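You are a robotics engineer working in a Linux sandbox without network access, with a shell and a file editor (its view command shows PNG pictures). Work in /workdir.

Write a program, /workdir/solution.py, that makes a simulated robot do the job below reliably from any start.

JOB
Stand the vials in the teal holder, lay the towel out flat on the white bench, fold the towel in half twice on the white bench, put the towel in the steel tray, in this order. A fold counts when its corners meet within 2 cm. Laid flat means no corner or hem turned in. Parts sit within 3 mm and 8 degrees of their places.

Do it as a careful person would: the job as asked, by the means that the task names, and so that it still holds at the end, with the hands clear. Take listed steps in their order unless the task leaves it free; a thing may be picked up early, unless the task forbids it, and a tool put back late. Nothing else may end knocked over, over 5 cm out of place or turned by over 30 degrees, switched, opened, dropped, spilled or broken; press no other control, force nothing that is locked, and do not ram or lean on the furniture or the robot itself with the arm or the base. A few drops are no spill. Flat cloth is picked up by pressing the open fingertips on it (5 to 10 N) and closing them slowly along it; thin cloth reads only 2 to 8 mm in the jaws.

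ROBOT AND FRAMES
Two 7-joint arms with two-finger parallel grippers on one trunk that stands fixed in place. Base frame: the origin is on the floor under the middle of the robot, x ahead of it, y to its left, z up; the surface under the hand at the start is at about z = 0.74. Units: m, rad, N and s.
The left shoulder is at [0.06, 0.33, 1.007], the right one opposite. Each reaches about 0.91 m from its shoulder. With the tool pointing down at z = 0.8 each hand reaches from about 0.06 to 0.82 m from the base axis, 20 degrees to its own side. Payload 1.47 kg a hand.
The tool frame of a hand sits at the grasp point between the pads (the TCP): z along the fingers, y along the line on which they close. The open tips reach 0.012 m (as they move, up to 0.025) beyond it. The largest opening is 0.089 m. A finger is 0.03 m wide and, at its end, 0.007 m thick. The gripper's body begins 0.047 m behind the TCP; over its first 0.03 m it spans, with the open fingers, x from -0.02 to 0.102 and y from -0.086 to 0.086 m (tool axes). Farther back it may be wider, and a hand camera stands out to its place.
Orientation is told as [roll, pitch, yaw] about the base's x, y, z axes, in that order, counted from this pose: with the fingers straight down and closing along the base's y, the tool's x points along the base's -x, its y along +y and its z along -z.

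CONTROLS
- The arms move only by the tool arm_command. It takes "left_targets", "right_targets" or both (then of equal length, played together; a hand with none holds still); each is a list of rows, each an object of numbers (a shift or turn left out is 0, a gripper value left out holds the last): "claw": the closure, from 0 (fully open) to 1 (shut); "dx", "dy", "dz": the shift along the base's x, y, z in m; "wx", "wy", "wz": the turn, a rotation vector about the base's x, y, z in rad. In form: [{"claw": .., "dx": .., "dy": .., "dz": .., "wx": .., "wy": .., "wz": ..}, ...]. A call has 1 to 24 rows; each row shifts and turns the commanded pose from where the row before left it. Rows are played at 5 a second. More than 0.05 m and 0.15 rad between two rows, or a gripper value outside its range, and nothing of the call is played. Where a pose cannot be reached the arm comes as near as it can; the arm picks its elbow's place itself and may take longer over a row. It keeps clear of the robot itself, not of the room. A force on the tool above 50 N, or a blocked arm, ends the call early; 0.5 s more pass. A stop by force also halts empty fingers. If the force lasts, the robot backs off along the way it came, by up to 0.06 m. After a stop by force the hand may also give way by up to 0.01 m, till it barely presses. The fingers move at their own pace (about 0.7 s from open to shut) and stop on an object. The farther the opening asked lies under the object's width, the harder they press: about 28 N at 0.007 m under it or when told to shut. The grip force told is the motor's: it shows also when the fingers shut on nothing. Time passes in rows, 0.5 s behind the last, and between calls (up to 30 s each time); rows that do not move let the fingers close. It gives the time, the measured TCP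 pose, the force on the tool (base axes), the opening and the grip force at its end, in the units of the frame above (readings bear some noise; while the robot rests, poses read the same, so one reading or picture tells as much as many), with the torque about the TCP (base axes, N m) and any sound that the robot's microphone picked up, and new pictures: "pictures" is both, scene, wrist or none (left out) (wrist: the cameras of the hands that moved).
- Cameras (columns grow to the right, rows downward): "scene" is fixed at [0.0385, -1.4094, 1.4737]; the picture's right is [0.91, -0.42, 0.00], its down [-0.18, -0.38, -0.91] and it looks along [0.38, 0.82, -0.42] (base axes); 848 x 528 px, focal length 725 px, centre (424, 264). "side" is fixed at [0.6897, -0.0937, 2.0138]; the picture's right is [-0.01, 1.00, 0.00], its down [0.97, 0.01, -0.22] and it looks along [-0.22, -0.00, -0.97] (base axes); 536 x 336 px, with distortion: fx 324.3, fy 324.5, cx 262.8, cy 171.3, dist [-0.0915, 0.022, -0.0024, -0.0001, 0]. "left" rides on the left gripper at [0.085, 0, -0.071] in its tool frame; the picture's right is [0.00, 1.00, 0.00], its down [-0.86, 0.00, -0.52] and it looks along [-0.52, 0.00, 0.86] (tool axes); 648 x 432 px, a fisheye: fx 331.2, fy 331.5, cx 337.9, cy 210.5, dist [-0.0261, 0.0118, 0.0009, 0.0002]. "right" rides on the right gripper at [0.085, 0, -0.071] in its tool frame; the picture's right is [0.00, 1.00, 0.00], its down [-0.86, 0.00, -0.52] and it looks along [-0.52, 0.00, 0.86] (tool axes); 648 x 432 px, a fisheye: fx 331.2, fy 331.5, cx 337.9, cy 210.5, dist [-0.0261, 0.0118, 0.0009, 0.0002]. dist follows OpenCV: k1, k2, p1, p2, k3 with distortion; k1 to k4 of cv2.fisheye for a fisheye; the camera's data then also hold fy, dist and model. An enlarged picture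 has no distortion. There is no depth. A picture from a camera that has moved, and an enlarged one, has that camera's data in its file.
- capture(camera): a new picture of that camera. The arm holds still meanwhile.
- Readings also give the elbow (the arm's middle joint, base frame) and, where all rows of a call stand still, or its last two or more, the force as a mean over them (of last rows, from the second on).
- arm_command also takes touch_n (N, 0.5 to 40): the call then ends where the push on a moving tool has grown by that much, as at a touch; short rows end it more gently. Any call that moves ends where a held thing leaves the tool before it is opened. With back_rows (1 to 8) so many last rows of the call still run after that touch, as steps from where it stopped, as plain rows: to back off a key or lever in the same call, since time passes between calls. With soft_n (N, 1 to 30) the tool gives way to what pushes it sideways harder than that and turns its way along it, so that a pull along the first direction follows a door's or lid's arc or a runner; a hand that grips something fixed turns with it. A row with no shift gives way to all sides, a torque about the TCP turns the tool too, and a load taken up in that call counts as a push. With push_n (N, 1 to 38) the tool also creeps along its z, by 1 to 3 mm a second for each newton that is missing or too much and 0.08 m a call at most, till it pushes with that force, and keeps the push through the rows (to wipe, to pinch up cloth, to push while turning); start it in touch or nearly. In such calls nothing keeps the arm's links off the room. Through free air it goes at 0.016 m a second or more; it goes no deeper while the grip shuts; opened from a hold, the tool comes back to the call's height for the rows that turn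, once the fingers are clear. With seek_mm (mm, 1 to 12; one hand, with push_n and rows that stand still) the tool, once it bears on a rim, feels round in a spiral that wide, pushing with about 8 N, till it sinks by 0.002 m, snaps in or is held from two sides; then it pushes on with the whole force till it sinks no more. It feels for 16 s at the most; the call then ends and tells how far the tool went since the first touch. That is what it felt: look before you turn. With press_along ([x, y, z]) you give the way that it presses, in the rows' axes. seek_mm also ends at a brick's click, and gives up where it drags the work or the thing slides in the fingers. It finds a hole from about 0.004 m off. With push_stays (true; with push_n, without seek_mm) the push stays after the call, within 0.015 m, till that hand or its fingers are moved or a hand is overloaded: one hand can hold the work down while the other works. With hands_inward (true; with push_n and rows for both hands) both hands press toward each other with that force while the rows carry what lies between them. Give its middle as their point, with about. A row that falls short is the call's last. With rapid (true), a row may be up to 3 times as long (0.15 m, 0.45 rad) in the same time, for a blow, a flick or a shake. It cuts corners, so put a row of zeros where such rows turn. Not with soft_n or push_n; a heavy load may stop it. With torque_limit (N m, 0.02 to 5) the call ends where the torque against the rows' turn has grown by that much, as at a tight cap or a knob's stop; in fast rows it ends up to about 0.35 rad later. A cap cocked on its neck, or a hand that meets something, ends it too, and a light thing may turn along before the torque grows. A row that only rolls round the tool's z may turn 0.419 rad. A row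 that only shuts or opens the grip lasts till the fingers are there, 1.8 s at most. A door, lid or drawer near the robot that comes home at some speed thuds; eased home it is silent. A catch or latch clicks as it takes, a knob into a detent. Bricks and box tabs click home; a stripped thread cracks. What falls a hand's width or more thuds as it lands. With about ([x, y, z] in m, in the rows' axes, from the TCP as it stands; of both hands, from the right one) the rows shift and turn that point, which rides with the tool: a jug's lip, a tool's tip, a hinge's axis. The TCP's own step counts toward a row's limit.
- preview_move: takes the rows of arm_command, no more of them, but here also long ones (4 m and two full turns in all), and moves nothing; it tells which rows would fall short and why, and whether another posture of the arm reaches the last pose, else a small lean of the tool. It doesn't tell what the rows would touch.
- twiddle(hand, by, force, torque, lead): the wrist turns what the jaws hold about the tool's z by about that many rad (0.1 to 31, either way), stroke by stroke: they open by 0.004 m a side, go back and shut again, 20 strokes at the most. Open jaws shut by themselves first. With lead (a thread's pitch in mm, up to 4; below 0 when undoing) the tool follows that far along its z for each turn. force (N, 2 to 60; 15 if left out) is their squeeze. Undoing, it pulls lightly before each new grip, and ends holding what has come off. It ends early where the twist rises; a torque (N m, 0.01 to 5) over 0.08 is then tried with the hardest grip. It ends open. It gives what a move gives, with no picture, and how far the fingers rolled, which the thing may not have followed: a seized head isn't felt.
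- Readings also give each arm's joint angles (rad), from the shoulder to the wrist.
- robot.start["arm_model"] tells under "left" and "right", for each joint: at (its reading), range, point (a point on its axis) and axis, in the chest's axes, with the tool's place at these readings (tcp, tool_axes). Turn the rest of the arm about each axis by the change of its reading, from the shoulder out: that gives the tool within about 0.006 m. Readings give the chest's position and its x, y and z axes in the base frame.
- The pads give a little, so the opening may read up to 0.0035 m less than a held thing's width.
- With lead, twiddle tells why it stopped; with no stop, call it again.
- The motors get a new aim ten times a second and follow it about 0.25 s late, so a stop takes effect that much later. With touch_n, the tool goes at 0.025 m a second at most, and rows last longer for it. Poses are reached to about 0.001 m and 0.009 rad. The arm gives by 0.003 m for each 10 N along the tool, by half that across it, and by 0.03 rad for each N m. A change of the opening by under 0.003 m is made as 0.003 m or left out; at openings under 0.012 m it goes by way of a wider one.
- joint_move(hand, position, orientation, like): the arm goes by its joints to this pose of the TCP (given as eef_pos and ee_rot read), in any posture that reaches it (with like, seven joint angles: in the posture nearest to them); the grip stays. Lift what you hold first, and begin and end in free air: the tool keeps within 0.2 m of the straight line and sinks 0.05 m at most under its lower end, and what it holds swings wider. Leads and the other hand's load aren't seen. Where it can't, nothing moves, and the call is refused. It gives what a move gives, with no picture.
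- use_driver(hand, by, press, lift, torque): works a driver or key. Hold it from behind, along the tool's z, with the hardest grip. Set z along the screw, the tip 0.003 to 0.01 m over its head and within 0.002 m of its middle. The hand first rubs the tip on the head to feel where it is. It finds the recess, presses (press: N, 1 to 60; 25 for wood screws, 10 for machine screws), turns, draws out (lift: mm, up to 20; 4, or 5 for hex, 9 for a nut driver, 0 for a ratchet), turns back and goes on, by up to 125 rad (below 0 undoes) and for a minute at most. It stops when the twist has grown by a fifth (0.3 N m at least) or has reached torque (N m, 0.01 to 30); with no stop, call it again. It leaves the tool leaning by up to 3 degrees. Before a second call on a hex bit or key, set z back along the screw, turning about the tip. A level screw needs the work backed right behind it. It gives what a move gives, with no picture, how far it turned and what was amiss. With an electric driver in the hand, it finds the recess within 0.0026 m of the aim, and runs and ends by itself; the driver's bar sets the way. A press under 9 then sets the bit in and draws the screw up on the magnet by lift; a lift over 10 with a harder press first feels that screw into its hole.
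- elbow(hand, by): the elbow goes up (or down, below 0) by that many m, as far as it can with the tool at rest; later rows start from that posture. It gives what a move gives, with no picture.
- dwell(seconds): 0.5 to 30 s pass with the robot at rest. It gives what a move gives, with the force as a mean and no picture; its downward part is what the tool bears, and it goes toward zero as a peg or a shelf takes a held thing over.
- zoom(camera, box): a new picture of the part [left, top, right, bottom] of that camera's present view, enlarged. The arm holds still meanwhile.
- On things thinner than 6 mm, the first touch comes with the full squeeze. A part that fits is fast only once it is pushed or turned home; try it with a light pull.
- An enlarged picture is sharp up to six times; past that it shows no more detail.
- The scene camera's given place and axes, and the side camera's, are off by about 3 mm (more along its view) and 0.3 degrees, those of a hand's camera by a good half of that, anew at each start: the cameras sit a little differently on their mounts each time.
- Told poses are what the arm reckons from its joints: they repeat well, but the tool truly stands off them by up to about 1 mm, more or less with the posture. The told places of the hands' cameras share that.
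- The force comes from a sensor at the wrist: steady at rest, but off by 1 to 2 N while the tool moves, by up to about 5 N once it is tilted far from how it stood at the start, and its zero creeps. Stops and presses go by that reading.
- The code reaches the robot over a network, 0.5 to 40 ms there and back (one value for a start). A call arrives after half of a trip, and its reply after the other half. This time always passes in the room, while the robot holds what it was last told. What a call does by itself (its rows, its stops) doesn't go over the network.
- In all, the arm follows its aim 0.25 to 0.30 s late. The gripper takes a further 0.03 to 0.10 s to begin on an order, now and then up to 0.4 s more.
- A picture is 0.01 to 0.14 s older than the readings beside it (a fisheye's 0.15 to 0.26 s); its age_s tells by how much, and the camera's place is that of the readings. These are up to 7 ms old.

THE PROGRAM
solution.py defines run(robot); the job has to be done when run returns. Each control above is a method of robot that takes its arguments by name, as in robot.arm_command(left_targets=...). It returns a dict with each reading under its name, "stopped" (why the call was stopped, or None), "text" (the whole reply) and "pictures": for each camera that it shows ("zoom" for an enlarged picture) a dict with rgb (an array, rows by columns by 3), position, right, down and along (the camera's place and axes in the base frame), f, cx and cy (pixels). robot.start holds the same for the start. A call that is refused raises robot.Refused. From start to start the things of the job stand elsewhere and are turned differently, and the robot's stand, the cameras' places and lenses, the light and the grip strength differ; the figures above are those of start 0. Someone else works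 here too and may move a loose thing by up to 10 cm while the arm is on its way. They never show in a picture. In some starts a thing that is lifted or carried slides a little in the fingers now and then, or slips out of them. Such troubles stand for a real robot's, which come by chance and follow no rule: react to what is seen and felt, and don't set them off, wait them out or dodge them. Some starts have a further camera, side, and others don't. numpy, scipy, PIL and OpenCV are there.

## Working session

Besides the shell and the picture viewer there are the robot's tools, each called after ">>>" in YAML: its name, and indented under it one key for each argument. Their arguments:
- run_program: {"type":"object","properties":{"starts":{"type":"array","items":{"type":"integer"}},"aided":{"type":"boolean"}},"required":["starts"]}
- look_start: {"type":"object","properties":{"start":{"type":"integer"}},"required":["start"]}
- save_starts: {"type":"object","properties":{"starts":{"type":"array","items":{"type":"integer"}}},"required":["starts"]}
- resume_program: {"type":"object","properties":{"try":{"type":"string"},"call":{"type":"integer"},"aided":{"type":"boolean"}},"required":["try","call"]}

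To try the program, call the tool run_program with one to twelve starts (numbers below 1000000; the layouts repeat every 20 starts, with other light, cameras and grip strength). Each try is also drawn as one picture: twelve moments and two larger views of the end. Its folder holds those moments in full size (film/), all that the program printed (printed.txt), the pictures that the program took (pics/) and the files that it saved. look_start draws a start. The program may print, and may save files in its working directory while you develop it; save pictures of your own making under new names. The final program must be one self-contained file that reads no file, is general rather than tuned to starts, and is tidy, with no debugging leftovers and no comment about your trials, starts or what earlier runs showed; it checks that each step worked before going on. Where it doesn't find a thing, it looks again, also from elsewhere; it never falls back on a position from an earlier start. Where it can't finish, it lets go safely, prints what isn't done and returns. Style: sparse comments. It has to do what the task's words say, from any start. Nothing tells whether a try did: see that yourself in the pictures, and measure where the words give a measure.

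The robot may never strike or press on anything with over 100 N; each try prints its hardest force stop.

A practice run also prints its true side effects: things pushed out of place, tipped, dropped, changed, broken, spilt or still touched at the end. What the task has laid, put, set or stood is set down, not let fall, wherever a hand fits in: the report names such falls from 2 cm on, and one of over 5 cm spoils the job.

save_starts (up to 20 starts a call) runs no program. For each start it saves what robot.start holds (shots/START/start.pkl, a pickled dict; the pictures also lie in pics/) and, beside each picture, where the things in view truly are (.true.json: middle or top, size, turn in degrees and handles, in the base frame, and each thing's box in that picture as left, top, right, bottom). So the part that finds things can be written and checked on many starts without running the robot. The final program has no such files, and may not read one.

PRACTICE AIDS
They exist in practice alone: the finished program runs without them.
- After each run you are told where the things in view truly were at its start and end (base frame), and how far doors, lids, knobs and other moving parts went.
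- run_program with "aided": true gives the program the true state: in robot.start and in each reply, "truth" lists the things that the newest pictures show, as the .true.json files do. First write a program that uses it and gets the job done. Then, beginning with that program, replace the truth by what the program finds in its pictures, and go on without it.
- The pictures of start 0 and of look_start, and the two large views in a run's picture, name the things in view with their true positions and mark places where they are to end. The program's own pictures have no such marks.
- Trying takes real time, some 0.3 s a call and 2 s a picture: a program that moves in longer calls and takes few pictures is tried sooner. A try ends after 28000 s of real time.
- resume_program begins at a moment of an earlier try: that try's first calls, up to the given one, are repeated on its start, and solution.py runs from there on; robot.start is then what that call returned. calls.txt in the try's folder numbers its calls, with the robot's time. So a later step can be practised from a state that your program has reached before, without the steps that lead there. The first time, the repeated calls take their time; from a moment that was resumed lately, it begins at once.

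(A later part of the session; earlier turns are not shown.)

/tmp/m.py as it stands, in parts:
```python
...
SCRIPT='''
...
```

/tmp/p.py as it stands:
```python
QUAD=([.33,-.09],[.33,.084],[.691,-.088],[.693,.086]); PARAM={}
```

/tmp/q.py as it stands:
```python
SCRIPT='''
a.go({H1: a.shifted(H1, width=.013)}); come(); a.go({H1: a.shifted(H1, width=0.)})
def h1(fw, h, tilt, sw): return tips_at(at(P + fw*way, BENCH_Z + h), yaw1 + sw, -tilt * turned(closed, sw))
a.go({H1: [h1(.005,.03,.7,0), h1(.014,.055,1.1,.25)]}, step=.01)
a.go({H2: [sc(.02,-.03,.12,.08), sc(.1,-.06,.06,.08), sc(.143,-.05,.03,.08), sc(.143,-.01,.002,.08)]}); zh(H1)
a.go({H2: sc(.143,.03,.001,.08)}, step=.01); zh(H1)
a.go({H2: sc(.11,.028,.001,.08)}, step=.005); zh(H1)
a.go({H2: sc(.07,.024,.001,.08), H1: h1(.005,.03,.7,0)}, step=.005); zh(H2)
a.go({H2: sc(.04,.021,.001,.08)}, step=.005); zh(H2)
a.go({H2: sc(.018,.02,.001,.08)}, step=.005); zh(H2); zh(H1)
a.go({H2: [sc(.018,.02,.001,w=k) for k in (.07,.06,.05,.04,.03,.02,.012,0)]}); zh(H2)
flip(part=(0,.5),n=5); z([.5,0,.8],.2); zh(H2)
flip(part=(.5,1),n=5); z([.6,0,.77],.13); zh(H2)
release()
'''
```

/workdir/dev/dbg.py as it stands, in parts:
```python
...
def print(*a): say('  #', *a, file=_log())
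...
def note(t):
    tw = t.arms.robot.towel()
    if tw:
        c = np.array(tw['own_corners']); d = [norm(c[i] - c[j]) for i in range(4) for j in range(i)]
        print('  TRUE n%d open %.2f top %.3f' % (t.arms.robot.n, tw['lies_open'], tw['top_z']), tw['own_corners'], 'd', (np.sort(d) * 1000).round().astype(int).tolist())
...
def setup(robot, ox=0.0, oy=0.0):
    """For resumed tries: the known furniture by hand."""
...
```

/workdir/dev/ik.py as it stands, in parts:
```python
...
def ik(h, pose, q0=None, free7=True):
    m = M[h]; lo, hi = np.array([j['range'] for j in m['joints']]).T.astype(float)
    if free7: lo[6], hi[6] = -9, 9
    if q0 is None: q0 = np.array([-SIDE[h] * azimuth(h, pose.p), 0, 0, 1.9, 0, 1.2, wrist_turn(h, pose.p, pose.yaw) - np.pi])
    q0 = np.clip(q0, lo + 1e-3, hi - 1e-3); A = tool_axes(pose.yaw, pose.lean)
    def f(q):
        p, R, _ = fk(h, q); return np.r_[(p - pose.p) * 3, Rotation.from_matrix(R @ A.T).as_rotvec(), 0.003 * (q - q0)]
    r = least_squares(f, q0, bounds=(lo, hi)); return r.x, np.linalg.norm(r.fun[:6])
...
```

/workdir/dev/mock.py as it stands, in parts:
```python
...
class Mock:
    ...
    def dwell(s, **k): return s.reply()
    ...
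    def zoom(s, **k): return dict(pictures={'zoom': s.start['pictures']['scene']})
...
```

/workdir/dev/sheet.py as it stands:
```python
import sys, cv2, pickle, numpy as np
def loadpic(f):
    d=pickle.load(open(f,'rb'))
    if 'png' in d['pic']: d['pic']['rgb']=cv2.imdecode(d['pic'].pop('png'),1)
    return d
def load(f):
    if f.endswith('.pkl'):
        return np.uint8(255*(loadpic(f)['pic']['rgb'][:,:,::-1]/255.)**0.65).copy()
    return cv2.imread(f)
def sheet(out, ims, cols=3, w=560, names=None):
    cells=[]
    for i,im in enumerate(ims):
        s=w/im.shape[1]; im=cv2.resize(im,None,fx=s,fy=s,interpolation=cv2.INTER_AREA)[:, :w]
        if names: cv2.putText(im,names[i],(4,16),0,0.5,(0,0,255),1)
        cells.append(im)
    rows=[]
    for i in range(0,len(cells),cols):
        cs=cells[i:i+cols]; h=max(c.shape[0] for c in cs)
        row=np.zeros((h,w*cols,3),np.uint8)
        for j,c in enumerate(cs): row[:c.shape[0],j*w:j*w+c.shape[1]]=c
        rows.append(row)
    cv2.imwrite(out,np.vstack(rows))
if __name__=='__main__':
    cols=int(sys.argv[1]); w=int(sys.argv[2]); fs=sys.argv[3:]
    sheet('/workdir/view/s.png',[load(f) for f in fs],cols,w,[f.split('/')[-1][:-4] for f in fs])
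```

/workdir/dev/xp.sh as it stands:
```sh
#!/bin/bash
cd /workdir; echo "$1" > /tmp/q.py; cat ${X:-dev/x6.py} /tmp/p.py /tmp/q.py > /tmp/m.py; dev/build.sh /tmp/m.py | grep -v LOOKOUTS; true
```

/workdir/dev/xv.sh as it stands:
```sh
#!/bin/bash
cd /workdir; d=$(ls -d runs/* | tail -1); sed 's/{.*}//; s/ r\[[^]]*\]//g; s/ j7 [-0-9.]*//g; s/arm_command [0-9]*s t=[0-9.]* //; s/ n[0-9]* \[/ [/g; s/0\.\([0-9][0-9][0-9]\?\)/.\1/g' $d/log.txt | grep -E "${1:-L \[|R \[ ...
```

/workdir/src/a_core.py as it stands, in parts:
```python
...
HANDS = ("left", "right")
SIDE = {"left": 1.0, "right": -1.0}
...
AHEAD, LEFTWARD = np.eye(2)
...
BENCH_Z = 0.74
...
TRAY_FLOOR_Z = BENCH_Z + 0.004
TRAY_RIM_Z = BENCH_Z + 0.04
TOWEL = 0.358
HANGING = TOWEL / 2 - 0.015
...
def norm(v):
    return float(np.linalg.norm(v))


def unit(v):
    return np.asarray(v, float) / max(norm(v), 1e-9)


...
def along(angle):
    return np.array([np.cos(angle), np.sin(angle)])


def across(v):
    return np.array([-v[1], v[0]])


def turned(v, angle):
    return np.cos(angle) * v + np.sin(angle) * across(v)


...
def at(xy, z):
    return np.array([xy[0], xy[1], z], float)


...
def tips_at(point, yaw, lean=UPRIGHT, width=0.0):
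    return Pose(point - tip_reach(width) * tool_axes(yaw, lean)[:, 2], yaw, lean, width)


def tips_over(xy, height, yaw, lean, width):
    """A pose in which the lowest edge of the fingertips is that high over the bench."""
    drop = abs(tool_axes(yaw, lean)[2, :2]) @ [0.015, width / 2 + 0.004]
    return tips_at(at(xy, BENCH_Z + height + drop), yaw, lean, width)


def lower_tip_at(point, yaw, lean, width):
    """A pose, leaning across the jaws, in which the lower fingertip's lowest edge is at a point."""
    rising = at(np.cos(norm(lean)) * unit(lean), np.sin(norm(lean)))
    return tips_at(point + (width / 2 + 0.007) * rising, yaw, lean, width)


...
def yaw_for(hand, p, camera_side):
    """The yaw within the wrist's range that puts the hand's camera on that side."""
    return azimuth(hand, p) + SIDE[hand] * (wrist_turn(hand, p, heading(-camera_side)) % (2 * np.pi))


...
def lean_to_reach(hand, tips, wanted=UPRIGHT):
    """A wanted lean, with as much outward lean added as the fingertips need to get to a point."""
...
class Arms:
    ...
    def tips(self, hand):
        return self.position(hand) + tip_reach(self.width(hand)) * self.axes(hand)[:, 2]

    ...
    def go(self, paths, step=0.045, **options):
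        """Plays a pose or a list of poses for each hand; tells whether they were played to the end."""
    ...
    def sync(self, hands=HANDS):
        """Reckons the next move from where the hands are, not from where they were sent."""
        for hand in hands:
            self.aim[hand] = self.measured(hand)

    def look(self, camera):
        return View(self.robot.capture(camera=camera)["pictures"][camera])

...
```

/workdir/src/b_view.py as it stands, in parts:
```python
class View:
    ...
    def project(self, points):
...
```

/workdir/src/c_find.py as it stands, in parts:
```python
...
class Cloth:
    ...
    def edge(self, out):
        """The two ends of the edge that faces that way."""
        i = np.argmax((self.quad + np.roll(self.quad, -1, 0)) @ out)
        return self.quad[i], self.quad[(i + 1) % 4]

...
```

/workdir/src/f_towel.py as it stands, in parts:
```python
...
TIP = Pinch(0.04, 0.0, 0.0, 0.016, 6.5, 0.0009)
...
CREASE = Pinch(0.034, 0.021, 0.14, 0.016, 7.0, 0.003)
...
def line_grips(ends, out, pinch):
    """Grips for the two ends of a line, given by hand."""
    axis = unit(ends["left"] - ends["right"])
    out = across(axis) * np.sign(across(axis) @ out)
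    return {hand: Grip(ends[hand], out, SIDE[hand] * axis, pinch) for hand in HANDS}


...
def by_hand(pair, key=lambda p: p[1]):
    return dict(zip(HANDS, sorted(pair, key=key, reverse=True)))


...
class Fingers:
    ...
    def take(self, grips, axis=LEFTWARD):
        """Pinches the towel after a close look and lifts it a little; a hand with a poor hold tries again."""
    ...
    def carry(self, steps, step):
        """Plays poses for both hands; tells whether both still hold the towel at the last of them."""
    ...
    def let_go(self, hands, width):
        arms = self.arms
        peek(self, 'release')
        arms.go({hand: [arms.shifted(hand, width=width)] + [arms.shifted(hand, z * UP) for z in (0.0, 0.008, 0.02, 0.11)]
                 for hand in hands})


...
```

View /workdir/view/s.png

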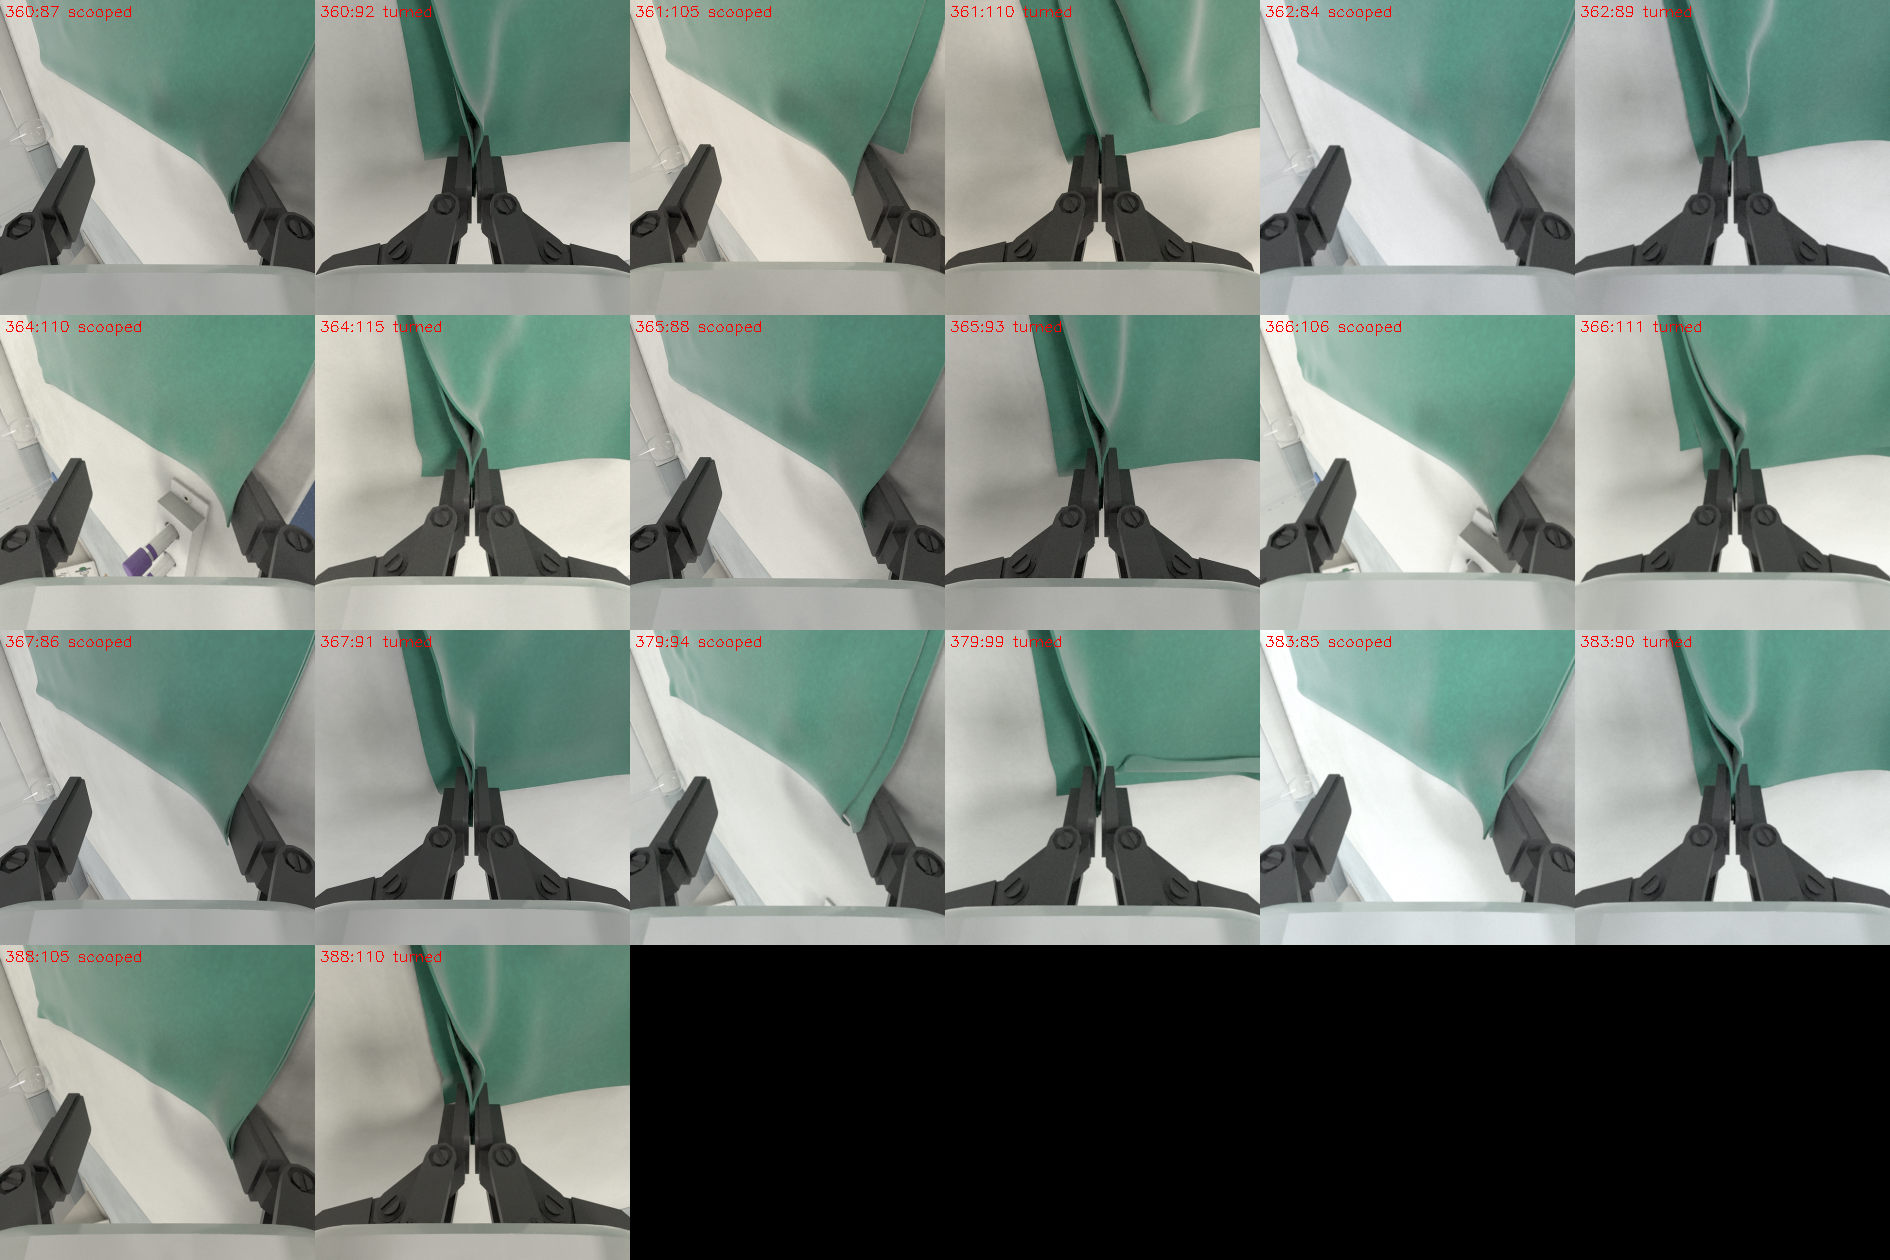

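```bash
cd /workdir
cat > dev/x10.py <<'E'

def run(robot):
    global PEEK
    r, a, b, t = setup(robot, *OFFSET); f = t.fingers; PEEK = ()
    scene = a.look('scene')
    def z(p, R=0.11):
        p = np.array(p); u = scene.project(p); k = R * scene.focal[0] / norm(p - scene.origin)
        a.zoom('scene', [u[0] - 1.2 * k, u[1] - .75 * k, u[0] + 1.2 * k, u[1] + .75 * k]); note(t)
    def zh(h): a.zoom(h, [338 - 200, 255 - 120, 338 + 200, 255 + 130]); note(t)
    def dab(hand, xy, seconds, depth=0.0):
        yaw = a.aim[hand].yaw
        P = lambda h: tips_over(xy, h, yaw, lean_to_reach(hand, at(xy, BENCH_Z)), 0.0)
        a.go({hand: [P(.05), P(.03)]}); a.sync([hand]); a.go({hand: P(depth)}, step=.005)
        if seconds: r.dwell(seconds=seconds)
        a.go({hand: P(.06)}, step=.02)
    def lift_pack(tilt=.8, high=.05, splay=(.55, .35), aside=.042, bite=.02):
        ends = by_hand(t.cloth.edge(-AHEAD)); left = unit(ends['left'] - ends['right']); way = -across(left)
        if not f.take({'right': line_grips(ends, -way, CREASE)['right']}): return print('no hold')
        held, yaw, corner = a.tips('right')[:2], a.aim['right'].yaw, ends['left']
        span = (corner - held) @ left; mid = at((held + corner) / 2, .77)
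        raised = lambda fw, inw, h: tips_at(at(held + fw * way + inw * left, BENCH_Z + h), yaw, tilt * way)
        def under(s, depth, h=.002, w=.06):
            k = turned(way, -np.interp(s, (aside, span), splay))
            return lower_tip_at(at(corner + (s - span) * left + depth * way, BENCH_Z + h), yaw_for('left', corner, across(k)), .8 * k, w)
        end = span - .022
        a.go({'right': raised(.025, .008, high)}, step=.01); z(mid)
        a.go({'left': under(end, -.03, .12)}); a.sync(['left'])
        a.go({'left': [under(aside + .02, -.05, .03), under(aside, -.015, .006)]}); z(mid); zh('left')
        a.go({'left': [under(aside, .01), under(aside, bite + .012), under(aside + .03, bite + .009)]}, step=.006); zh('left')
        a.go({'left': under(end, bite), 'right': raised(.01, .002, .02)}, step=.005); z(mid); zh('left')
        a.go({'left': [under(end, bite, w=w) for w in (.05, .04, .03, .02, .012, 0)]}); zh('left')
        return way, splay[1]
    def hang(way, splay, drop=.008):
        left = across(way); L, R = a.tips('left'), a.tips('right'); apart = (L - R)[:2] @ left; mid = (L + R)[:2] / 2
        def poses(xy, z, lean=0.0, way=AHEAD):
            out = {}
            for h in HANDS:
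                p = at(xy + SIDE[h] * apart / 2 * across(way), z + (drop if h == 'right' else 0))
                out[h] = tips_at(p, yaw_for(h, p, SIDE[h] * across(way)), lean_to_reach(h, p, lean * way - (splay if h == 'left' else 0) * across(way)))
            return out
        top = TRAY_RIM_Z + HANGING + .03; c = b.tray.centre
        print('carry', f.carry([poses(mid + .02 * way, BENCH_Z + .09, .4, way), poses(mid + .08 * way, top, 0, way), poses(c, top)], .025)); z(at(c, .88), .15)
        tail = c + (TOWEL / 4 - .008) * AHEAD; H = HANGING - .006
        knots = ((-0.035, H + 0.012), (-0.028, H), (0.015, H - 0.012), (0.07, H - 0.042), (0.125, 0.06), (H - 0.012, 0.02), (H, 0.014))
        print('carry', f.carry([poses(tail - s * AHEAD, TRAY_FLOOR_Z + h, .45 * (1 - h / knots[0][1])) for s, h in knots], .015))
        f.let_go(HANDS, .03); t.look(c, TRAY_FLOOR_Z + .004); z(at(c, .76), .14)
    exec(SCRIPT, dict(globals(), **locals()))
E
echo "OFFSET=(.1,0)" > /tmp/p.py
X=dev/x10.py dev/xp.sh "SCRIPT='''
t.look(np.array([.58,0])); q=max(t.cloth.quad,key=sum); P=at(q,.75); z(P,.05)
dab('left',q-[.010,.014],0); z(P,.05)
dab('left',q-[.010,.014],10); z(P,.05)
t.look()
hang(*lift_pack())
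'''"; cat dev/mock.py | head -60
```

```text
# kinematic mock with a painted towel, for catching crashes
import sys, pickle, os; sys.path.insert(0, '/workdir'); os.chdir('/tmp')
from solution import *
import solution as S
class Mock:
    class Refused(Exception): pass
    def __init__(s, n, drop=None):
        s.start = pickle.load(open('/workdir/shots/%d/start.pkl' % n, 'rb')); s.s = {k: v for k, v in s.start.items() if k not in ('pictures', 'truth')}
        s.o = np.array({0: (0, 0), 1: (0, .1), 4: (.1, 0), 11: (.15, .05), 19: (.05, .15)}[n]); s.n = 0; s.drop = drop
        s.shape = np.array([[.423, .067], [.6, .195], [.496, .336], [.42, .19]]) + s.o; s.stage = 0; s.high = False; s.maxlean = 0
    def reply(s): return dict(s.s, stopped=None, text='', pictures={})
    def dwell(s, **k): return s.reply()
    def joint_move(s, hand, position, orientation, like):
        s.s[hand + '_eef_pos'] = position; s.s[hand + '_ee_rot'] = orientation; s.s[hand + '_joint angles'] = list(like); return s.reply()
    def arm_command(s, **k):
        s.n += 1
        for h in HANDS:
            rows = k.get(h + '_targets', []); assert len(rows) <= 24
            for r in rows:
                d = np.array([r['dx'], r['dy'], r['dz']]); w = np.array([r['wx'], r['wy'], r['wz']])
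                assert norm(d) <= .05 and (norm(w) <= .15 or norm(d) < 1e-9), (d, w)
                p0 = np.array(s.s[h + '_eef_pos']); p = p0 + d; s.s[h + '_eef_pos'] = p.tolist()
                s.s[h + '_ee_rot'] = (Rotation.from_rotvec(w) * Rotation.from_euler('xyz', s.s[h + '_ee_rot'])).as_euler('xyz').tolist()
                j = list(s.s[h + '_joint angles']); j[6] += SIDE[h] * (w[2] - azimuth(h, p) + azimuth(h, p0)); s.s[h + '_joint angles'] = j
                if 'claw' in r:
                    was = s.s[h + '_grip_width']; s.s[h + '_grip_width'] = max(0.004, (1 - r['claw']) * .089)
                    if was < .005 and r['claw'] < 1 and s.high and p[2] < .8: s.next(); s.high = False
                if s.s[h + '_grip_width'] == .004 and p[2] > .85: s.high = True
                s.s[h + '_force'] = [0, 0, 8.0 * (p[2] < .769)]
        if s.drop and s.n >= s.drop and s.high: s.s['left_grip_width'] = 0.0; s.drop = None; s.stage = -1
        return s.reply()
    def next(s):
        s.stage += 1; c = np.array([max(.5, .4 + s.o[0]), s.o[1] - .08]); R = lambda c, a, b: Box(c, along(0.02), np.array([a, b])).corners()
        s.shape = [c + np.array([[-.15, -.15], [.04, -.04], [.15, .15], [-.04, .04]]), c + np.array([[.13, -.24], [.13, .24], [-.14, 0]]), R(c, .179, .179), R(s.t.strip_place()[0], .179, .09), R(c, .09, .09), R(s.o + [.427, -.415], .09, .09)][min(s.stage, 5)]
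    def capture(s, camera):
        p = dict(s.start['pictures'][camera])
        if camera in HANDS:
            R = Rotation.from_euler('xyz', s.s[camera + '_ee_rot']).as_matrix() @ FINGERS_DOWN
            p.update(position=s.s[camera + '_eef_pos'] + R @ [.085, 0, -.071], right=R @ [0, 1, 0], down=R @ unit([-.86, 0, -.52]), along=R @ unit([-.52, 0, .86]))
            v = View(p); im = np.full((432, 648, 3), 200, np.uint8)
            for poly, z, col in ((s.shape, .742, (50, 125, 100)), (Box(s.o + [.284, -.415], along(np.pi / 2), HOLDER_HALF).corners(), .763, (70, 150, 165)), (Box(s.o + [.284, -.415], along(np.pi / 2), HOLDER_HALF).corners(), .745, (70, 150, 165))):
                q = np.concatenate([np.linspace(a, b, 30) for a, b in zip(poly, np.roll(poly, -1, 0))])
                cv2.fillPoly(im, [np.int32(np.clip(v.project(np.c_[q, np.full(len(q), z)]), -2000, 2000) * 16)], col, shift=4)
            p['rgb'] = im
        return dict(pictures={camera: p})
    def zoom(s, **k): return dict(pictures={'zoom': s.start['pictures']['scene']})
def towel(n, drop=None, variant=1):
    m = Mock(n, drop); S.VARIANT = 9; S.ONCE = False
    r, a, b, t = setup(m, *m.o); t.cloth = None; m.t = t
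    try: t.run(); say(n, drop, 'done', m.n)
    except Failed as e: say(n, drop, 'failed', e)
if __name__ == '__main__':
    for n, d, v in ((0, None, 0), (11, None, 1), (4, None, 2), (19, 10, 1), (1, 60, 1)): towel(n, d, v)
```

```bash
cd /workdir && python3 - <<'E'
exec(open('dev/ik.py').read().split("if __name__")[0])
print([j['range'] for j in M['left']['joints']])
for x,y,sp in ((.45,-.03,.55),(.52,-.03,.55),(.51,.08,.35),(.46,.08,.35),(.51,.12,.35),(.51,.08,.2),(.51,.12,.2),(.51,.08,.0)):
    p=at((x,y),.743); k=along(-sp); yaw=yaw_for('left',p,across(k)); q=None
    for l in np.linspace(0,.8,9): q,e=ik('left',lower_tip_at(p,yaw,l*k+1e-6,.06),q)
    print(x,y,sp,q.round(2),round(e,3))
for y in (-.06,-.02):
    p=at((.52,y),.79); yaw=yaw_for('right',p,-LEFTWARD); q=None
    for l in np.linspace(0,.8,9): q,e=ik('right',tips_at(p,yaw,l*AHEAD),q)
    print(q.round(2),round(e,3))
E
```

```text
[[-3.05433, 3.05433], [-2.02458, 2.05949], [-3.05433, 3.05433], [-0.05236, 3.15905], [-3.05433, 3.05433], [-1.65806, 3.10669], [-3.05433, 3.05433]]
0.45 -0.03 0.55 [ 1.28  0.59 -0.47  2.48  0.09 -0.63  1.91] 0.0
0.52 -0.03 0.55 [ 0.95  0.63 -0.26  2.3   0.05 -0.55  1.77] 0.0
0.51 0.08 0.35 [ 0.96  0.55 -0.39  2.54  0.09 -0.68  1.84] 0.0
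0.46 0.08 0.35 [ 1.22  0.54 -0.54  2.68  0.11 -0.74  1.95] 0.0
0.51 0.12 0.35 [ 0.7   0.5  -0.22  2.6   0.05 -0.74  1.72] 0.0
0.51 0.08 0.2 [ 1.34  0.65 -0.73  2.53  0.09 -0.58  2.15] 0.0
0.51 0.12 0.2 [ 1.13  0.58 -0.59  2.6   0.11 -0.67  2.  ] 0.0
0.51 0.08 0.0 [ 1.66  0.83 -1.04  2.5  -0.11 -0.38  2.68] 0.0
[ 1.31  0.38 -0.72  2.29 -1.9   0.25  4.1 ] 0.0
[ 1.82  0.83 -1.24  2.33 -0.94 -0.18  3.5 ] 0.0
```

```bash
cd /workdir && python3 - <<'E'
exec(open('dev/ik.py').read().split("if __name__")[0])
for y in (-.06,-.02):
  for lean in ((.5,0),(.5,.2),(.6,.25),(.7,.3)):
    p=at((.52,y),.79); yaw=yaw_for('right',p,-LEFTWARD); q=None
    for l in np.linspace(0,1,12): q,e=ik('right',tips_at(p,yaw,l*np.array(lean)),q)
    print(y,lean,q.round(2),round(e,3))
E
sed -i 's/yaw, tilt \* way)$/yaw, tilt * way + .2 * left * (h > .03))/; s/def lift_pack(tilt=.8/def lift_pack(tilt=.5/' dev/x10.py
X=dev/x10.py dev/xp.sh "$(cat /tmp/q.py)"
```

```text
-0.06 (0.5, 0) [ 1.02  0.31 -0.49  2.33 -0.82  0.17  2.94] 0.0
-0.06 (0.5, 0.2) [ 0.96  0.31 -0.45  2.47 -0.24 -0.15  2.39] 0.0
-0.06 (0.6, 0.25) [ 1.07  0.36 -0.52  2.54 -0.11 -0.36  2.31] 0.0
-0.06 (0.7, 0.3) [ 1.07  0.43 -0.5   2.59 -0.02 -0.57  2.27] 0.0
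-0.02 (0.5, 0) [ 1.07  0.37 -0.46  2.25 -0.71  0.22  2.91] 0.0
-0.02 (0.5, 0.2) [ 1.06  0.36 -0.48  2.39 -0.3  -0.1   2.53] 0.0
-0.02 (0.6, 0.25) [ 1.23  0.43 -0.63  2.46 -0.17 -0.3   2.48] 0.0
-0.02 (0.7, 0.3) [ 1.28  0.51 -0.65  2.51 -0.05 -0.51  2.43] 0.0
```

>>> resume_program:
  try: "056_start364"
  call: 122
  aided: true

```text
start 364: the program ran to its end; ended at 312 s after 60 calls; force stops 0; side effects: none; picture: runs/057_start364/film.png
truly, at the start (base frame, m): spore vial middle [0.361, 0.24, 0.774], turned -90.0 degrees; spore vial middle [0.361, 0.195, 0.774], turned -90.0 degrees; spore vial middle [0.361, 0.15, 0.774], turned -90.0 degrees; towel middle [0.573, 0.19, 0.761], its own corners [[0.573, 0.168, 0.741], [0.523, 0.067, 0.75], [0.646, 0.221, 0.741], [0.596, 0.336, 0.741]], 24% lying open; white bench top [0.643, -0.105, 0.74], turned -90.0 degrees; tray top [0.527, -0.415, 0.744], turned -90.0 degrees; steel tray middle [0.509, -0.415, 0.76], turned -90.0 degrees
truly, at the end (base frame, m): spore vial middle [0.361, 0.24, 0.774], turned -90.0 degrees; spore vial middle [0.361, 0.195, 0.774], turned -90.0 degrees; spore vial middle [0.361, 0.15, 0.774], turned -90.0 degrees; towel middle [0.514, -0.401, 0.76], its own corners [[0.6, -0.325, 0.772], [0.592, -0.322, 0.784], [0.585, -0.334, 0.743], [0.591, -0.335, 0.752]], 22% lying open; white bench top [0.643, -0.105, 0.74], turned -90.0 degrees; tray top [0.529, -0.487, 0.744], turned -84.0 degrees; steel tray middle [0.511, -0.489, 0.76], turned -84.0 degrees
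```

```bash
cd /workdir && W=150 dev/xv.sh
```

```text
2 L [.5793,.1498,1.1403] F[0.2,-0.3,-0.3] w.0155 g0 R [.5799,-.1498,1.1398] F[-0.3,-0.2,-0.3] w.0145 g0 
  # cloth share .256 whole 1 ragged .002 sides [.178 .182 .184 .184] missing [.005 .001 .009 .008] quad [[.491, -.08], [.669, -.083], [.681, .098], [.
  #   TRUE n4 open .27 top .764 [[.682, .087, .751], [.669, .089, .764], [.673, .094, .742], [.676, .095, .745]] d [4, 12, 15, 18, 21, 23]
  #   TRUE n5 open .27 top .764 [[.682, .087, .751], [.669, .089, .764], [.673, .094, .742], [.676, .095, .745]] d [4, 12, 15, 18, 21, 23]
6 L [.6709,.0829,.7949] F[0.0,-0.3,0.0] w.0000 g22 
7 L [.6721,.0835,.7685] F[-1.3,0.4,6.0] w.0000 g22 
8 L [.6704,.0839,.8243] F[-0.1,-0.3,0.1] w.0000 g23 
  #   TRUE n9 open .27 top .761 [[.683, .087, .749], [.67, .089, .761], [.673, .095, .743], [.676, .095, .745]] d [4, 11, 14, 18, 18, 19]
10 L [.6702,.0842,.7945] F[-0.2,0.3,0.0] w.0000 g23 
11 L [.6726,.0841,.7686] F[-0.9,0.0,5.6] w.0000 g23 
12 dwell 31s t=242.6 L [.6726,.0841,.7685] F[-1.0,-0.1,5.6] w.0000 g23 R [.5798,-.1497,1.14] F[-0.3,-0.3,-0.3] w.0145 g0 
13 L [.671,.0846,.8233] F[0.0,-0.1,-0.2] w.0000 g23 
  #   TRUE n14 open .27 top .760 [[.683, .087, .748], [.67, .09, .76], [.673, .095, .743], [.677, .095, .746]] d [5, 10, 14, 16, 18, 18]
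15 L [.6711,.0846,.8576] F[0.1,0.1,-1.3] w.0000 g22 
16 L [.5856,.16,1.1385] F[0.1,0.2,-0.5] w.0160 g0 R [.5858,-.141,1.1402] F[-0.3,-0.3,-0.3] w.0145 g0 
  # cloth share .259 whole 1 ragged .002 sides [.185 .179 .184 .182] missing [.006 .005 .003 .007] quad [[.498, .106], [.492, -.079], [.671, -.083], [
  #   TRUE n18 open .27 top .760 [[.683, .087, .748], [.67, .09, .76], [.673, .095, .743], [.677, .095, .746]] d [5, 10, 14, 16, 18, 18]
19 R [.4925,-.063,.8523] F[-0.1,-0.1,-0.2] w.0345 g0 
  # take right [ .4917 -.0787] [ .4933 -.0768] -4.74 [ .1399 -.0044]
21 R [.4953,-.0614,.7676] F[-0.5,-1.1,2.4] w.0345 g0 
22 R [.4955,-.0614,.7676] F[-1.9,-2.4,7.7] w.0345 g1 
23 R [.4956,-.0598,.767] F[-1.8,-0.7,6.8] w.0208 g1 
24 R [.4964,-.0588,.7683] F[-1.5,0.1,6.9] w.0132 g6 
25 R [.4968,-.0582,.7695] F[-0.6,0.6,8.7] w.0067 g9 
26 R [.4948,-.0607,.7963] F[-0.1,0.1,-0.4] w.0025 g28 
  # widths [.0025]
27 R [.4952,-.0597,.7746] F[-0.9,0.4,3.9] w.0025 g28 
28 R [.4999,-.0552,.7674] F[-1.1,-0.5,2.7] w.0345 g0 
29 R [.4999,-.0553,.7674] F[-1.3,-0.8,5.7] w.0345 g1 
30 R [.5008,-.055,.7675] F[0.1,0.0,4.7] w.0208 g0 
31 R [.501,-.0552,.768] F[0.7,0.3,5.0] w.0115 g2 
32 R [.5013,-.0543,.7683] F[-0.9,0.3,7.3] w.0065 g15 
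33 R [.4997,-.0559,.7977] F[3.9,0.0,0.7] w.0045 g28 
  # widths [.0045]
34 R [.5138,-.0543,.8082] F[1.1,0.7,-0.1] w.0045 g28 
  #   TRUE n35 open .23 top .799 [[.671, .078, .749], [.659, .08, .76], [.662, .085, .743], [.665, .086, .745]] d [4, 11, 13, 16, 17, 18]
36 L [.4759,.0807,.9007] F[0.0,0.1,-0.2] w.0595 g0 
37 L [.4889,-.0163,.7868] F[-0.3,3.9,1.0] w.0605 g0 
  #   TRUE n38 open .22 top .799 [[.671, .078, .749], [.658, .08, .76], [.661, .085, .742], [.664, .086, .745]] d [4, 11, 14, 17, 17, 19]
  #   TRUE n39 open .22 top .799 [[.671, .078, .749], [.658, .08, .76], [.661, .085, .742], [.665, .086, .745]] d [5, 11, 14, 17, 18, 19]
40 L [.5347,.0098,.783] F[-0.3,-0.3,-0.4] w.0600 g0 
  #   TRUE n41 open .19 top .799 [[.674, .077, .751], [.66, .079, .762], [.665, .085, .743], [.668, .085, .745]] d [4, 12, 14, 18, 20, 21]
42 L [.5288,.0784,.783] F[-0.3,-0.5,-0.3] w.0595 g0 R [.4988,-.0557,.779] F[-3.1,0.8,-2.6] w.0040 g28 
  #   TRUE n43 open .23 top .779 [[.674, .077, .751], [.66, .079, .761], [.665, .085, .743], [.668, .086, .745]] d [4, 12, 14, 17, 19, 20]
  #   TRUE n44 open .23 top .779 [[.673, .077, .751], [.66, .079, .761], [.665, .085, .743], [.668, .086, .745]] d [4, 12, 14, 17, 19, 20]
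45 L [.5077,.0867,.7663] F[0.6,-0.5,3.9] w.0047 g27 
  #   TRUE n46 open .24 top .773 [[.67, .082, .75], [.657, .083, .761], [.661, .089, .742], [.664, .09, .745]] d [4, 11, 14, 17, 19, 20]
47 L [.5245,.0864,.8271] F[-0.2,-0.2,-0.8] w.0045 g28 R [.5201,-.0587,.8456] F[-0.9,0.5,-0.5] w.0040 g27  !! left hand out of reach,approached as far 
48 L [.525,.0869,.8286] F[-0.1,0.0,-0.6] w.0045 g28 R [.5287,-.0579,.8653] F[-0.2,0.1,-0.8] w.0040 g28  !! left hand out of reach,approached as far as
49 L [.5242,.0728,.8324] F[0.5,-5.2,0.1] w.0045 g28 R [.5269,-.0777,.8714] F[-0.2,5.7,-1.4] w.0040 g28  !! left hand out of reach,approached as far as
  # carry False
  #   TRUE n50 open .15 top .865 [[.634, .057, .747], [.623, .06, .759], [.624, .065, .743], [.627, .065, .745]] d [4, 11, 13, 15, 17, 17]
51 L [.5317,.0347,.8404] F[1.0,-8.2,0.9] w.0045 g28 R [.5396,-.1172,.8814] F[0.0,8.4,-0.7] w.0040 g28  !! left hand out of reach,approached as far as 
52 L [.5256,.001,.8398] F[1.8,-15.0,1.5] w.0045 g28 R [.532,-.1557,.8759] F[-1.7,14.8,-2.4] w.0040 g28  !! left hand out of reach,approached as far as
53 L [.4555,-.3345,.7911] F[0.4,-5.0,8.9] w.0047 g28 R [.4555,-.4862,.7937] F[-0.6,9.7,2.0] w.0040 g28 
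54 L [.4449,-.3349,.7883] F[2.1,-7.1,10.6] w.0053 g28 R [.443,-.4859,.7874] F[-0.5,9.8,2.4] w.0040 g28 
  # carry True
55 L [.4428,-.3279,.8823] F[-0.1,0.1,-0.1] w.0295 g0 R [.4429,-.4919,.8974] F[-0.2,0.1,-0.3] w.0295 g0 
56 L [.452,-.0717,1.1416] F[0.4,-0.2,-0.4] w.0155 g0 R [.5291,-.4588,1.1389] F[0.0,-0.2,-0.1] w.0155 g0 
57 joint_move 4s t=311.7 L [.4512,-.071,1.1406] F[0.1,-0.3,-0.2] w.0155 g0 R [.5288,-.4585,1.1391] F[-0.3,-0.2,-0.3] w.0155 g0 
  # cloth share .230 whole 1 ragged .011 sides [.197 .152 .171 .164] missing [.004 .003 .001 .001] quad [[.609, -.315], [.414, -.343], [.435, -.493], 
  #   TRUE n59 open .22 top .790 [[0.6, -.325, .772], [.592, -.322, .784], [.585, -.334, .743], [.591, -.335, .752]] d [11, 15, 24, 34, 35, 43]
  #   TRUE n60 open .22 top .790 [[0.6, -.325, .772], [.592, -.322, .784], [.585, -.334, .743], [.591, -.335, .752]] d [11, 15, 24, 34, 35, 43]
```

View /workdir/view/s.png

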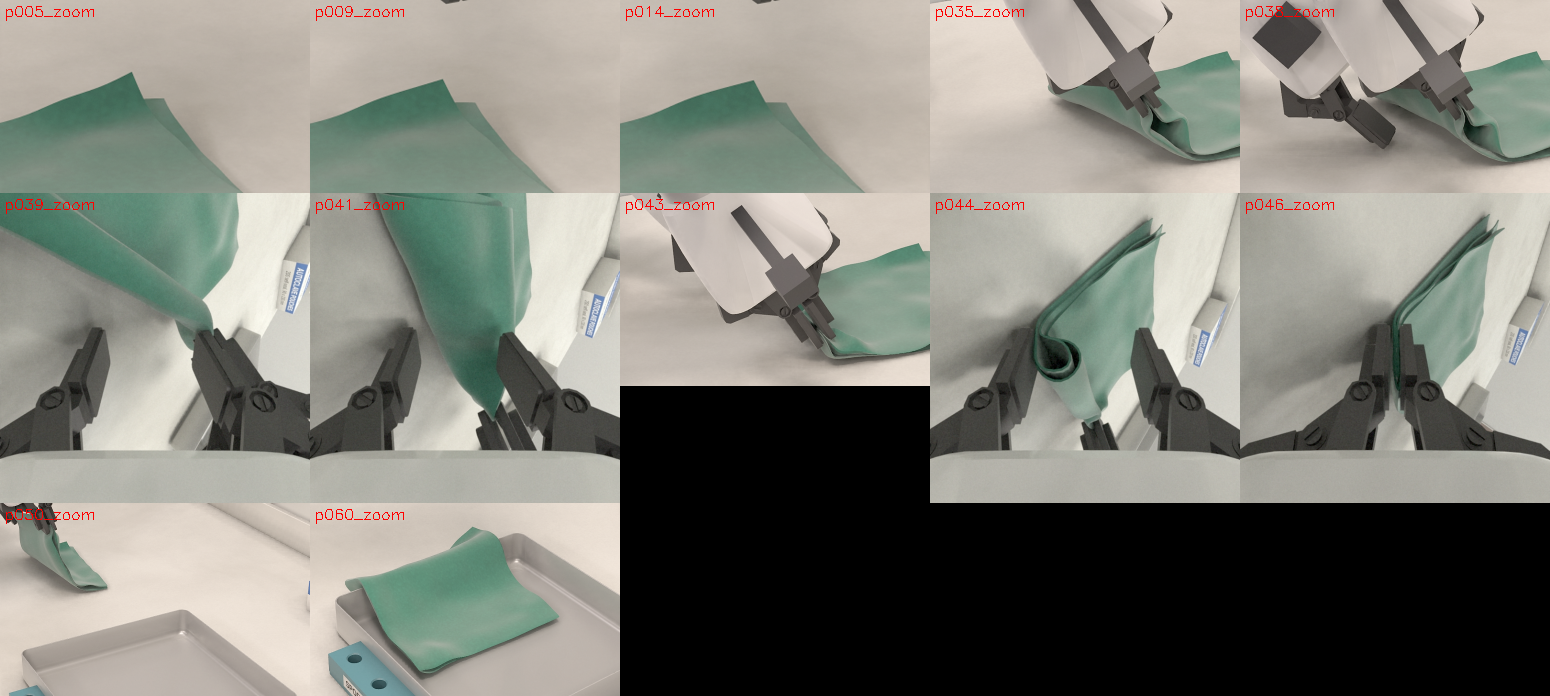

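```bash
cd /workdir && grep -E "^(16|33|34|36|37|40|42|45|47|48|53) " runs/057_start364/log.txt | cut -c1-520; python3 dev/sheet.py 3 620 runs/057_start364/p0{35,38,39,41,44,46}_zoom.pkl
```

```text
16 arm_command 2s t=247.0 L n8 [0.5856,0.16,1.1385] r[-0.0,-0.0,-1.56] F[0.1,0.2,-0.5] w0.0160 g0 j7 1.86 R n8 [0.5858,-0.141,1.1402] r[-0.0,-0.0,1.57] F[-0.3,-0.3,-0.3] w0.0145 g0 j7 1.97 
33 arm_command 10s t=272.8 R n4 [0.4997,-0.0559,0.7977] r[-0.14,0.0,1.54] F[3.9,0.0,0.7] w0.0045 g28 j7 2.44 
34 arm_command 10s t=274.1 R n3 [0.5138,-0.0543,0.8082] r[-0.49,-0.19,1.59] F[1.1,0.7,-0.1] w0.0045 g28 j7 3.08 
36 arm_command 29s t=277.3 L n9 [0.4759,0.0807,0.9007] r[0.8,-0.01,-1.99] F[0.0,0.1,-0.2] w0.0595 g0 j7 2.27 
37 arm_command 13s t=278.9 L n5 [0.4889,-0.0163,0.7868] r[0.8,0.0,-2.15] F[-0.3,3.9,1.0] w0.0605 g0 j7 2.44 
40 arm_command 28s t=282.6 L n15 [0.5347,0.0098,0.783] r[0.8,-0.0,-2.1] F[-0.3,-0.3,-0.4] w0.0600 g0 j7 2.46 
42 arm_command 26s t=286.0 L n14 [0.5288,0.0784,0.783] r[0.8,0.0,-1.98] F[-0.3,-0.5,-0.3] w0.0595 g0 j7 2.44 R n14 [0.4988,-0.0557,0.779] r[-0.49,-0.0,1.54] F[-3.1,0.8,-2.6] w0.0040 g28 j7 2.76 
45 arm_command 13s t=288.0 L n6 [0.5077,0.0867,0.7663] r[0.81,-0.0,-1.98] F[0.6,-0.5,3.9] w0.0047 g27 j7 2.45 
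47 arm_command 14s t=290.0 L n24 [0.5245,0.0864,0.8271] r[0.54,-0.27,-1.77] F[-0.2,-0.2,-0.8] w0.0045 g28 j7 3.05 R n24 [0.5201,-0.0587,0.8456] r[-0.41,0.0,1.53] F[-0.9,0.5,-0.5] w0.0040 g27 j7 2.51  !! left hand out of reach,approached as far as the arm can: row 5 (row 5: joint 3,7 at its end (1 is at the shoulder); short by 0.009 m and 0.052 rad)
48 arm_command 8s t=290.7 L n24 [0.525,0.0869,0.8286] r[0.54,-0.27,-1.77] F[-0.1,0.0,-0.6] w0.0045 g28 j7 3.05 R n24 [0.5287,-0.0579,0.8653] r[-0.36,0.0,1.54] F[-0.2,0.1,-0.8] w0.0040 g28 j7 2.38  !! left hand out of reach,approached as far as the arm can: row 1 (row 1: joint 3,7 at its end (1 is at the shoulder); short by 0.023 m and 0.07 rad)
53 arm_command 31s t=299.2 L n24 [0.4555,-0.3345,0.7911] r[0.41,-0.35,-1.63] F[0.4,-5.0,8.9] w0.0047 g28 j7 2.50 R n24 [0.4555,-0.4862,0.7937] r[-0.4,-0.01,1.57] F[-0.6,9.7,2.0] w0.0040 g28 j7 0.08 
```

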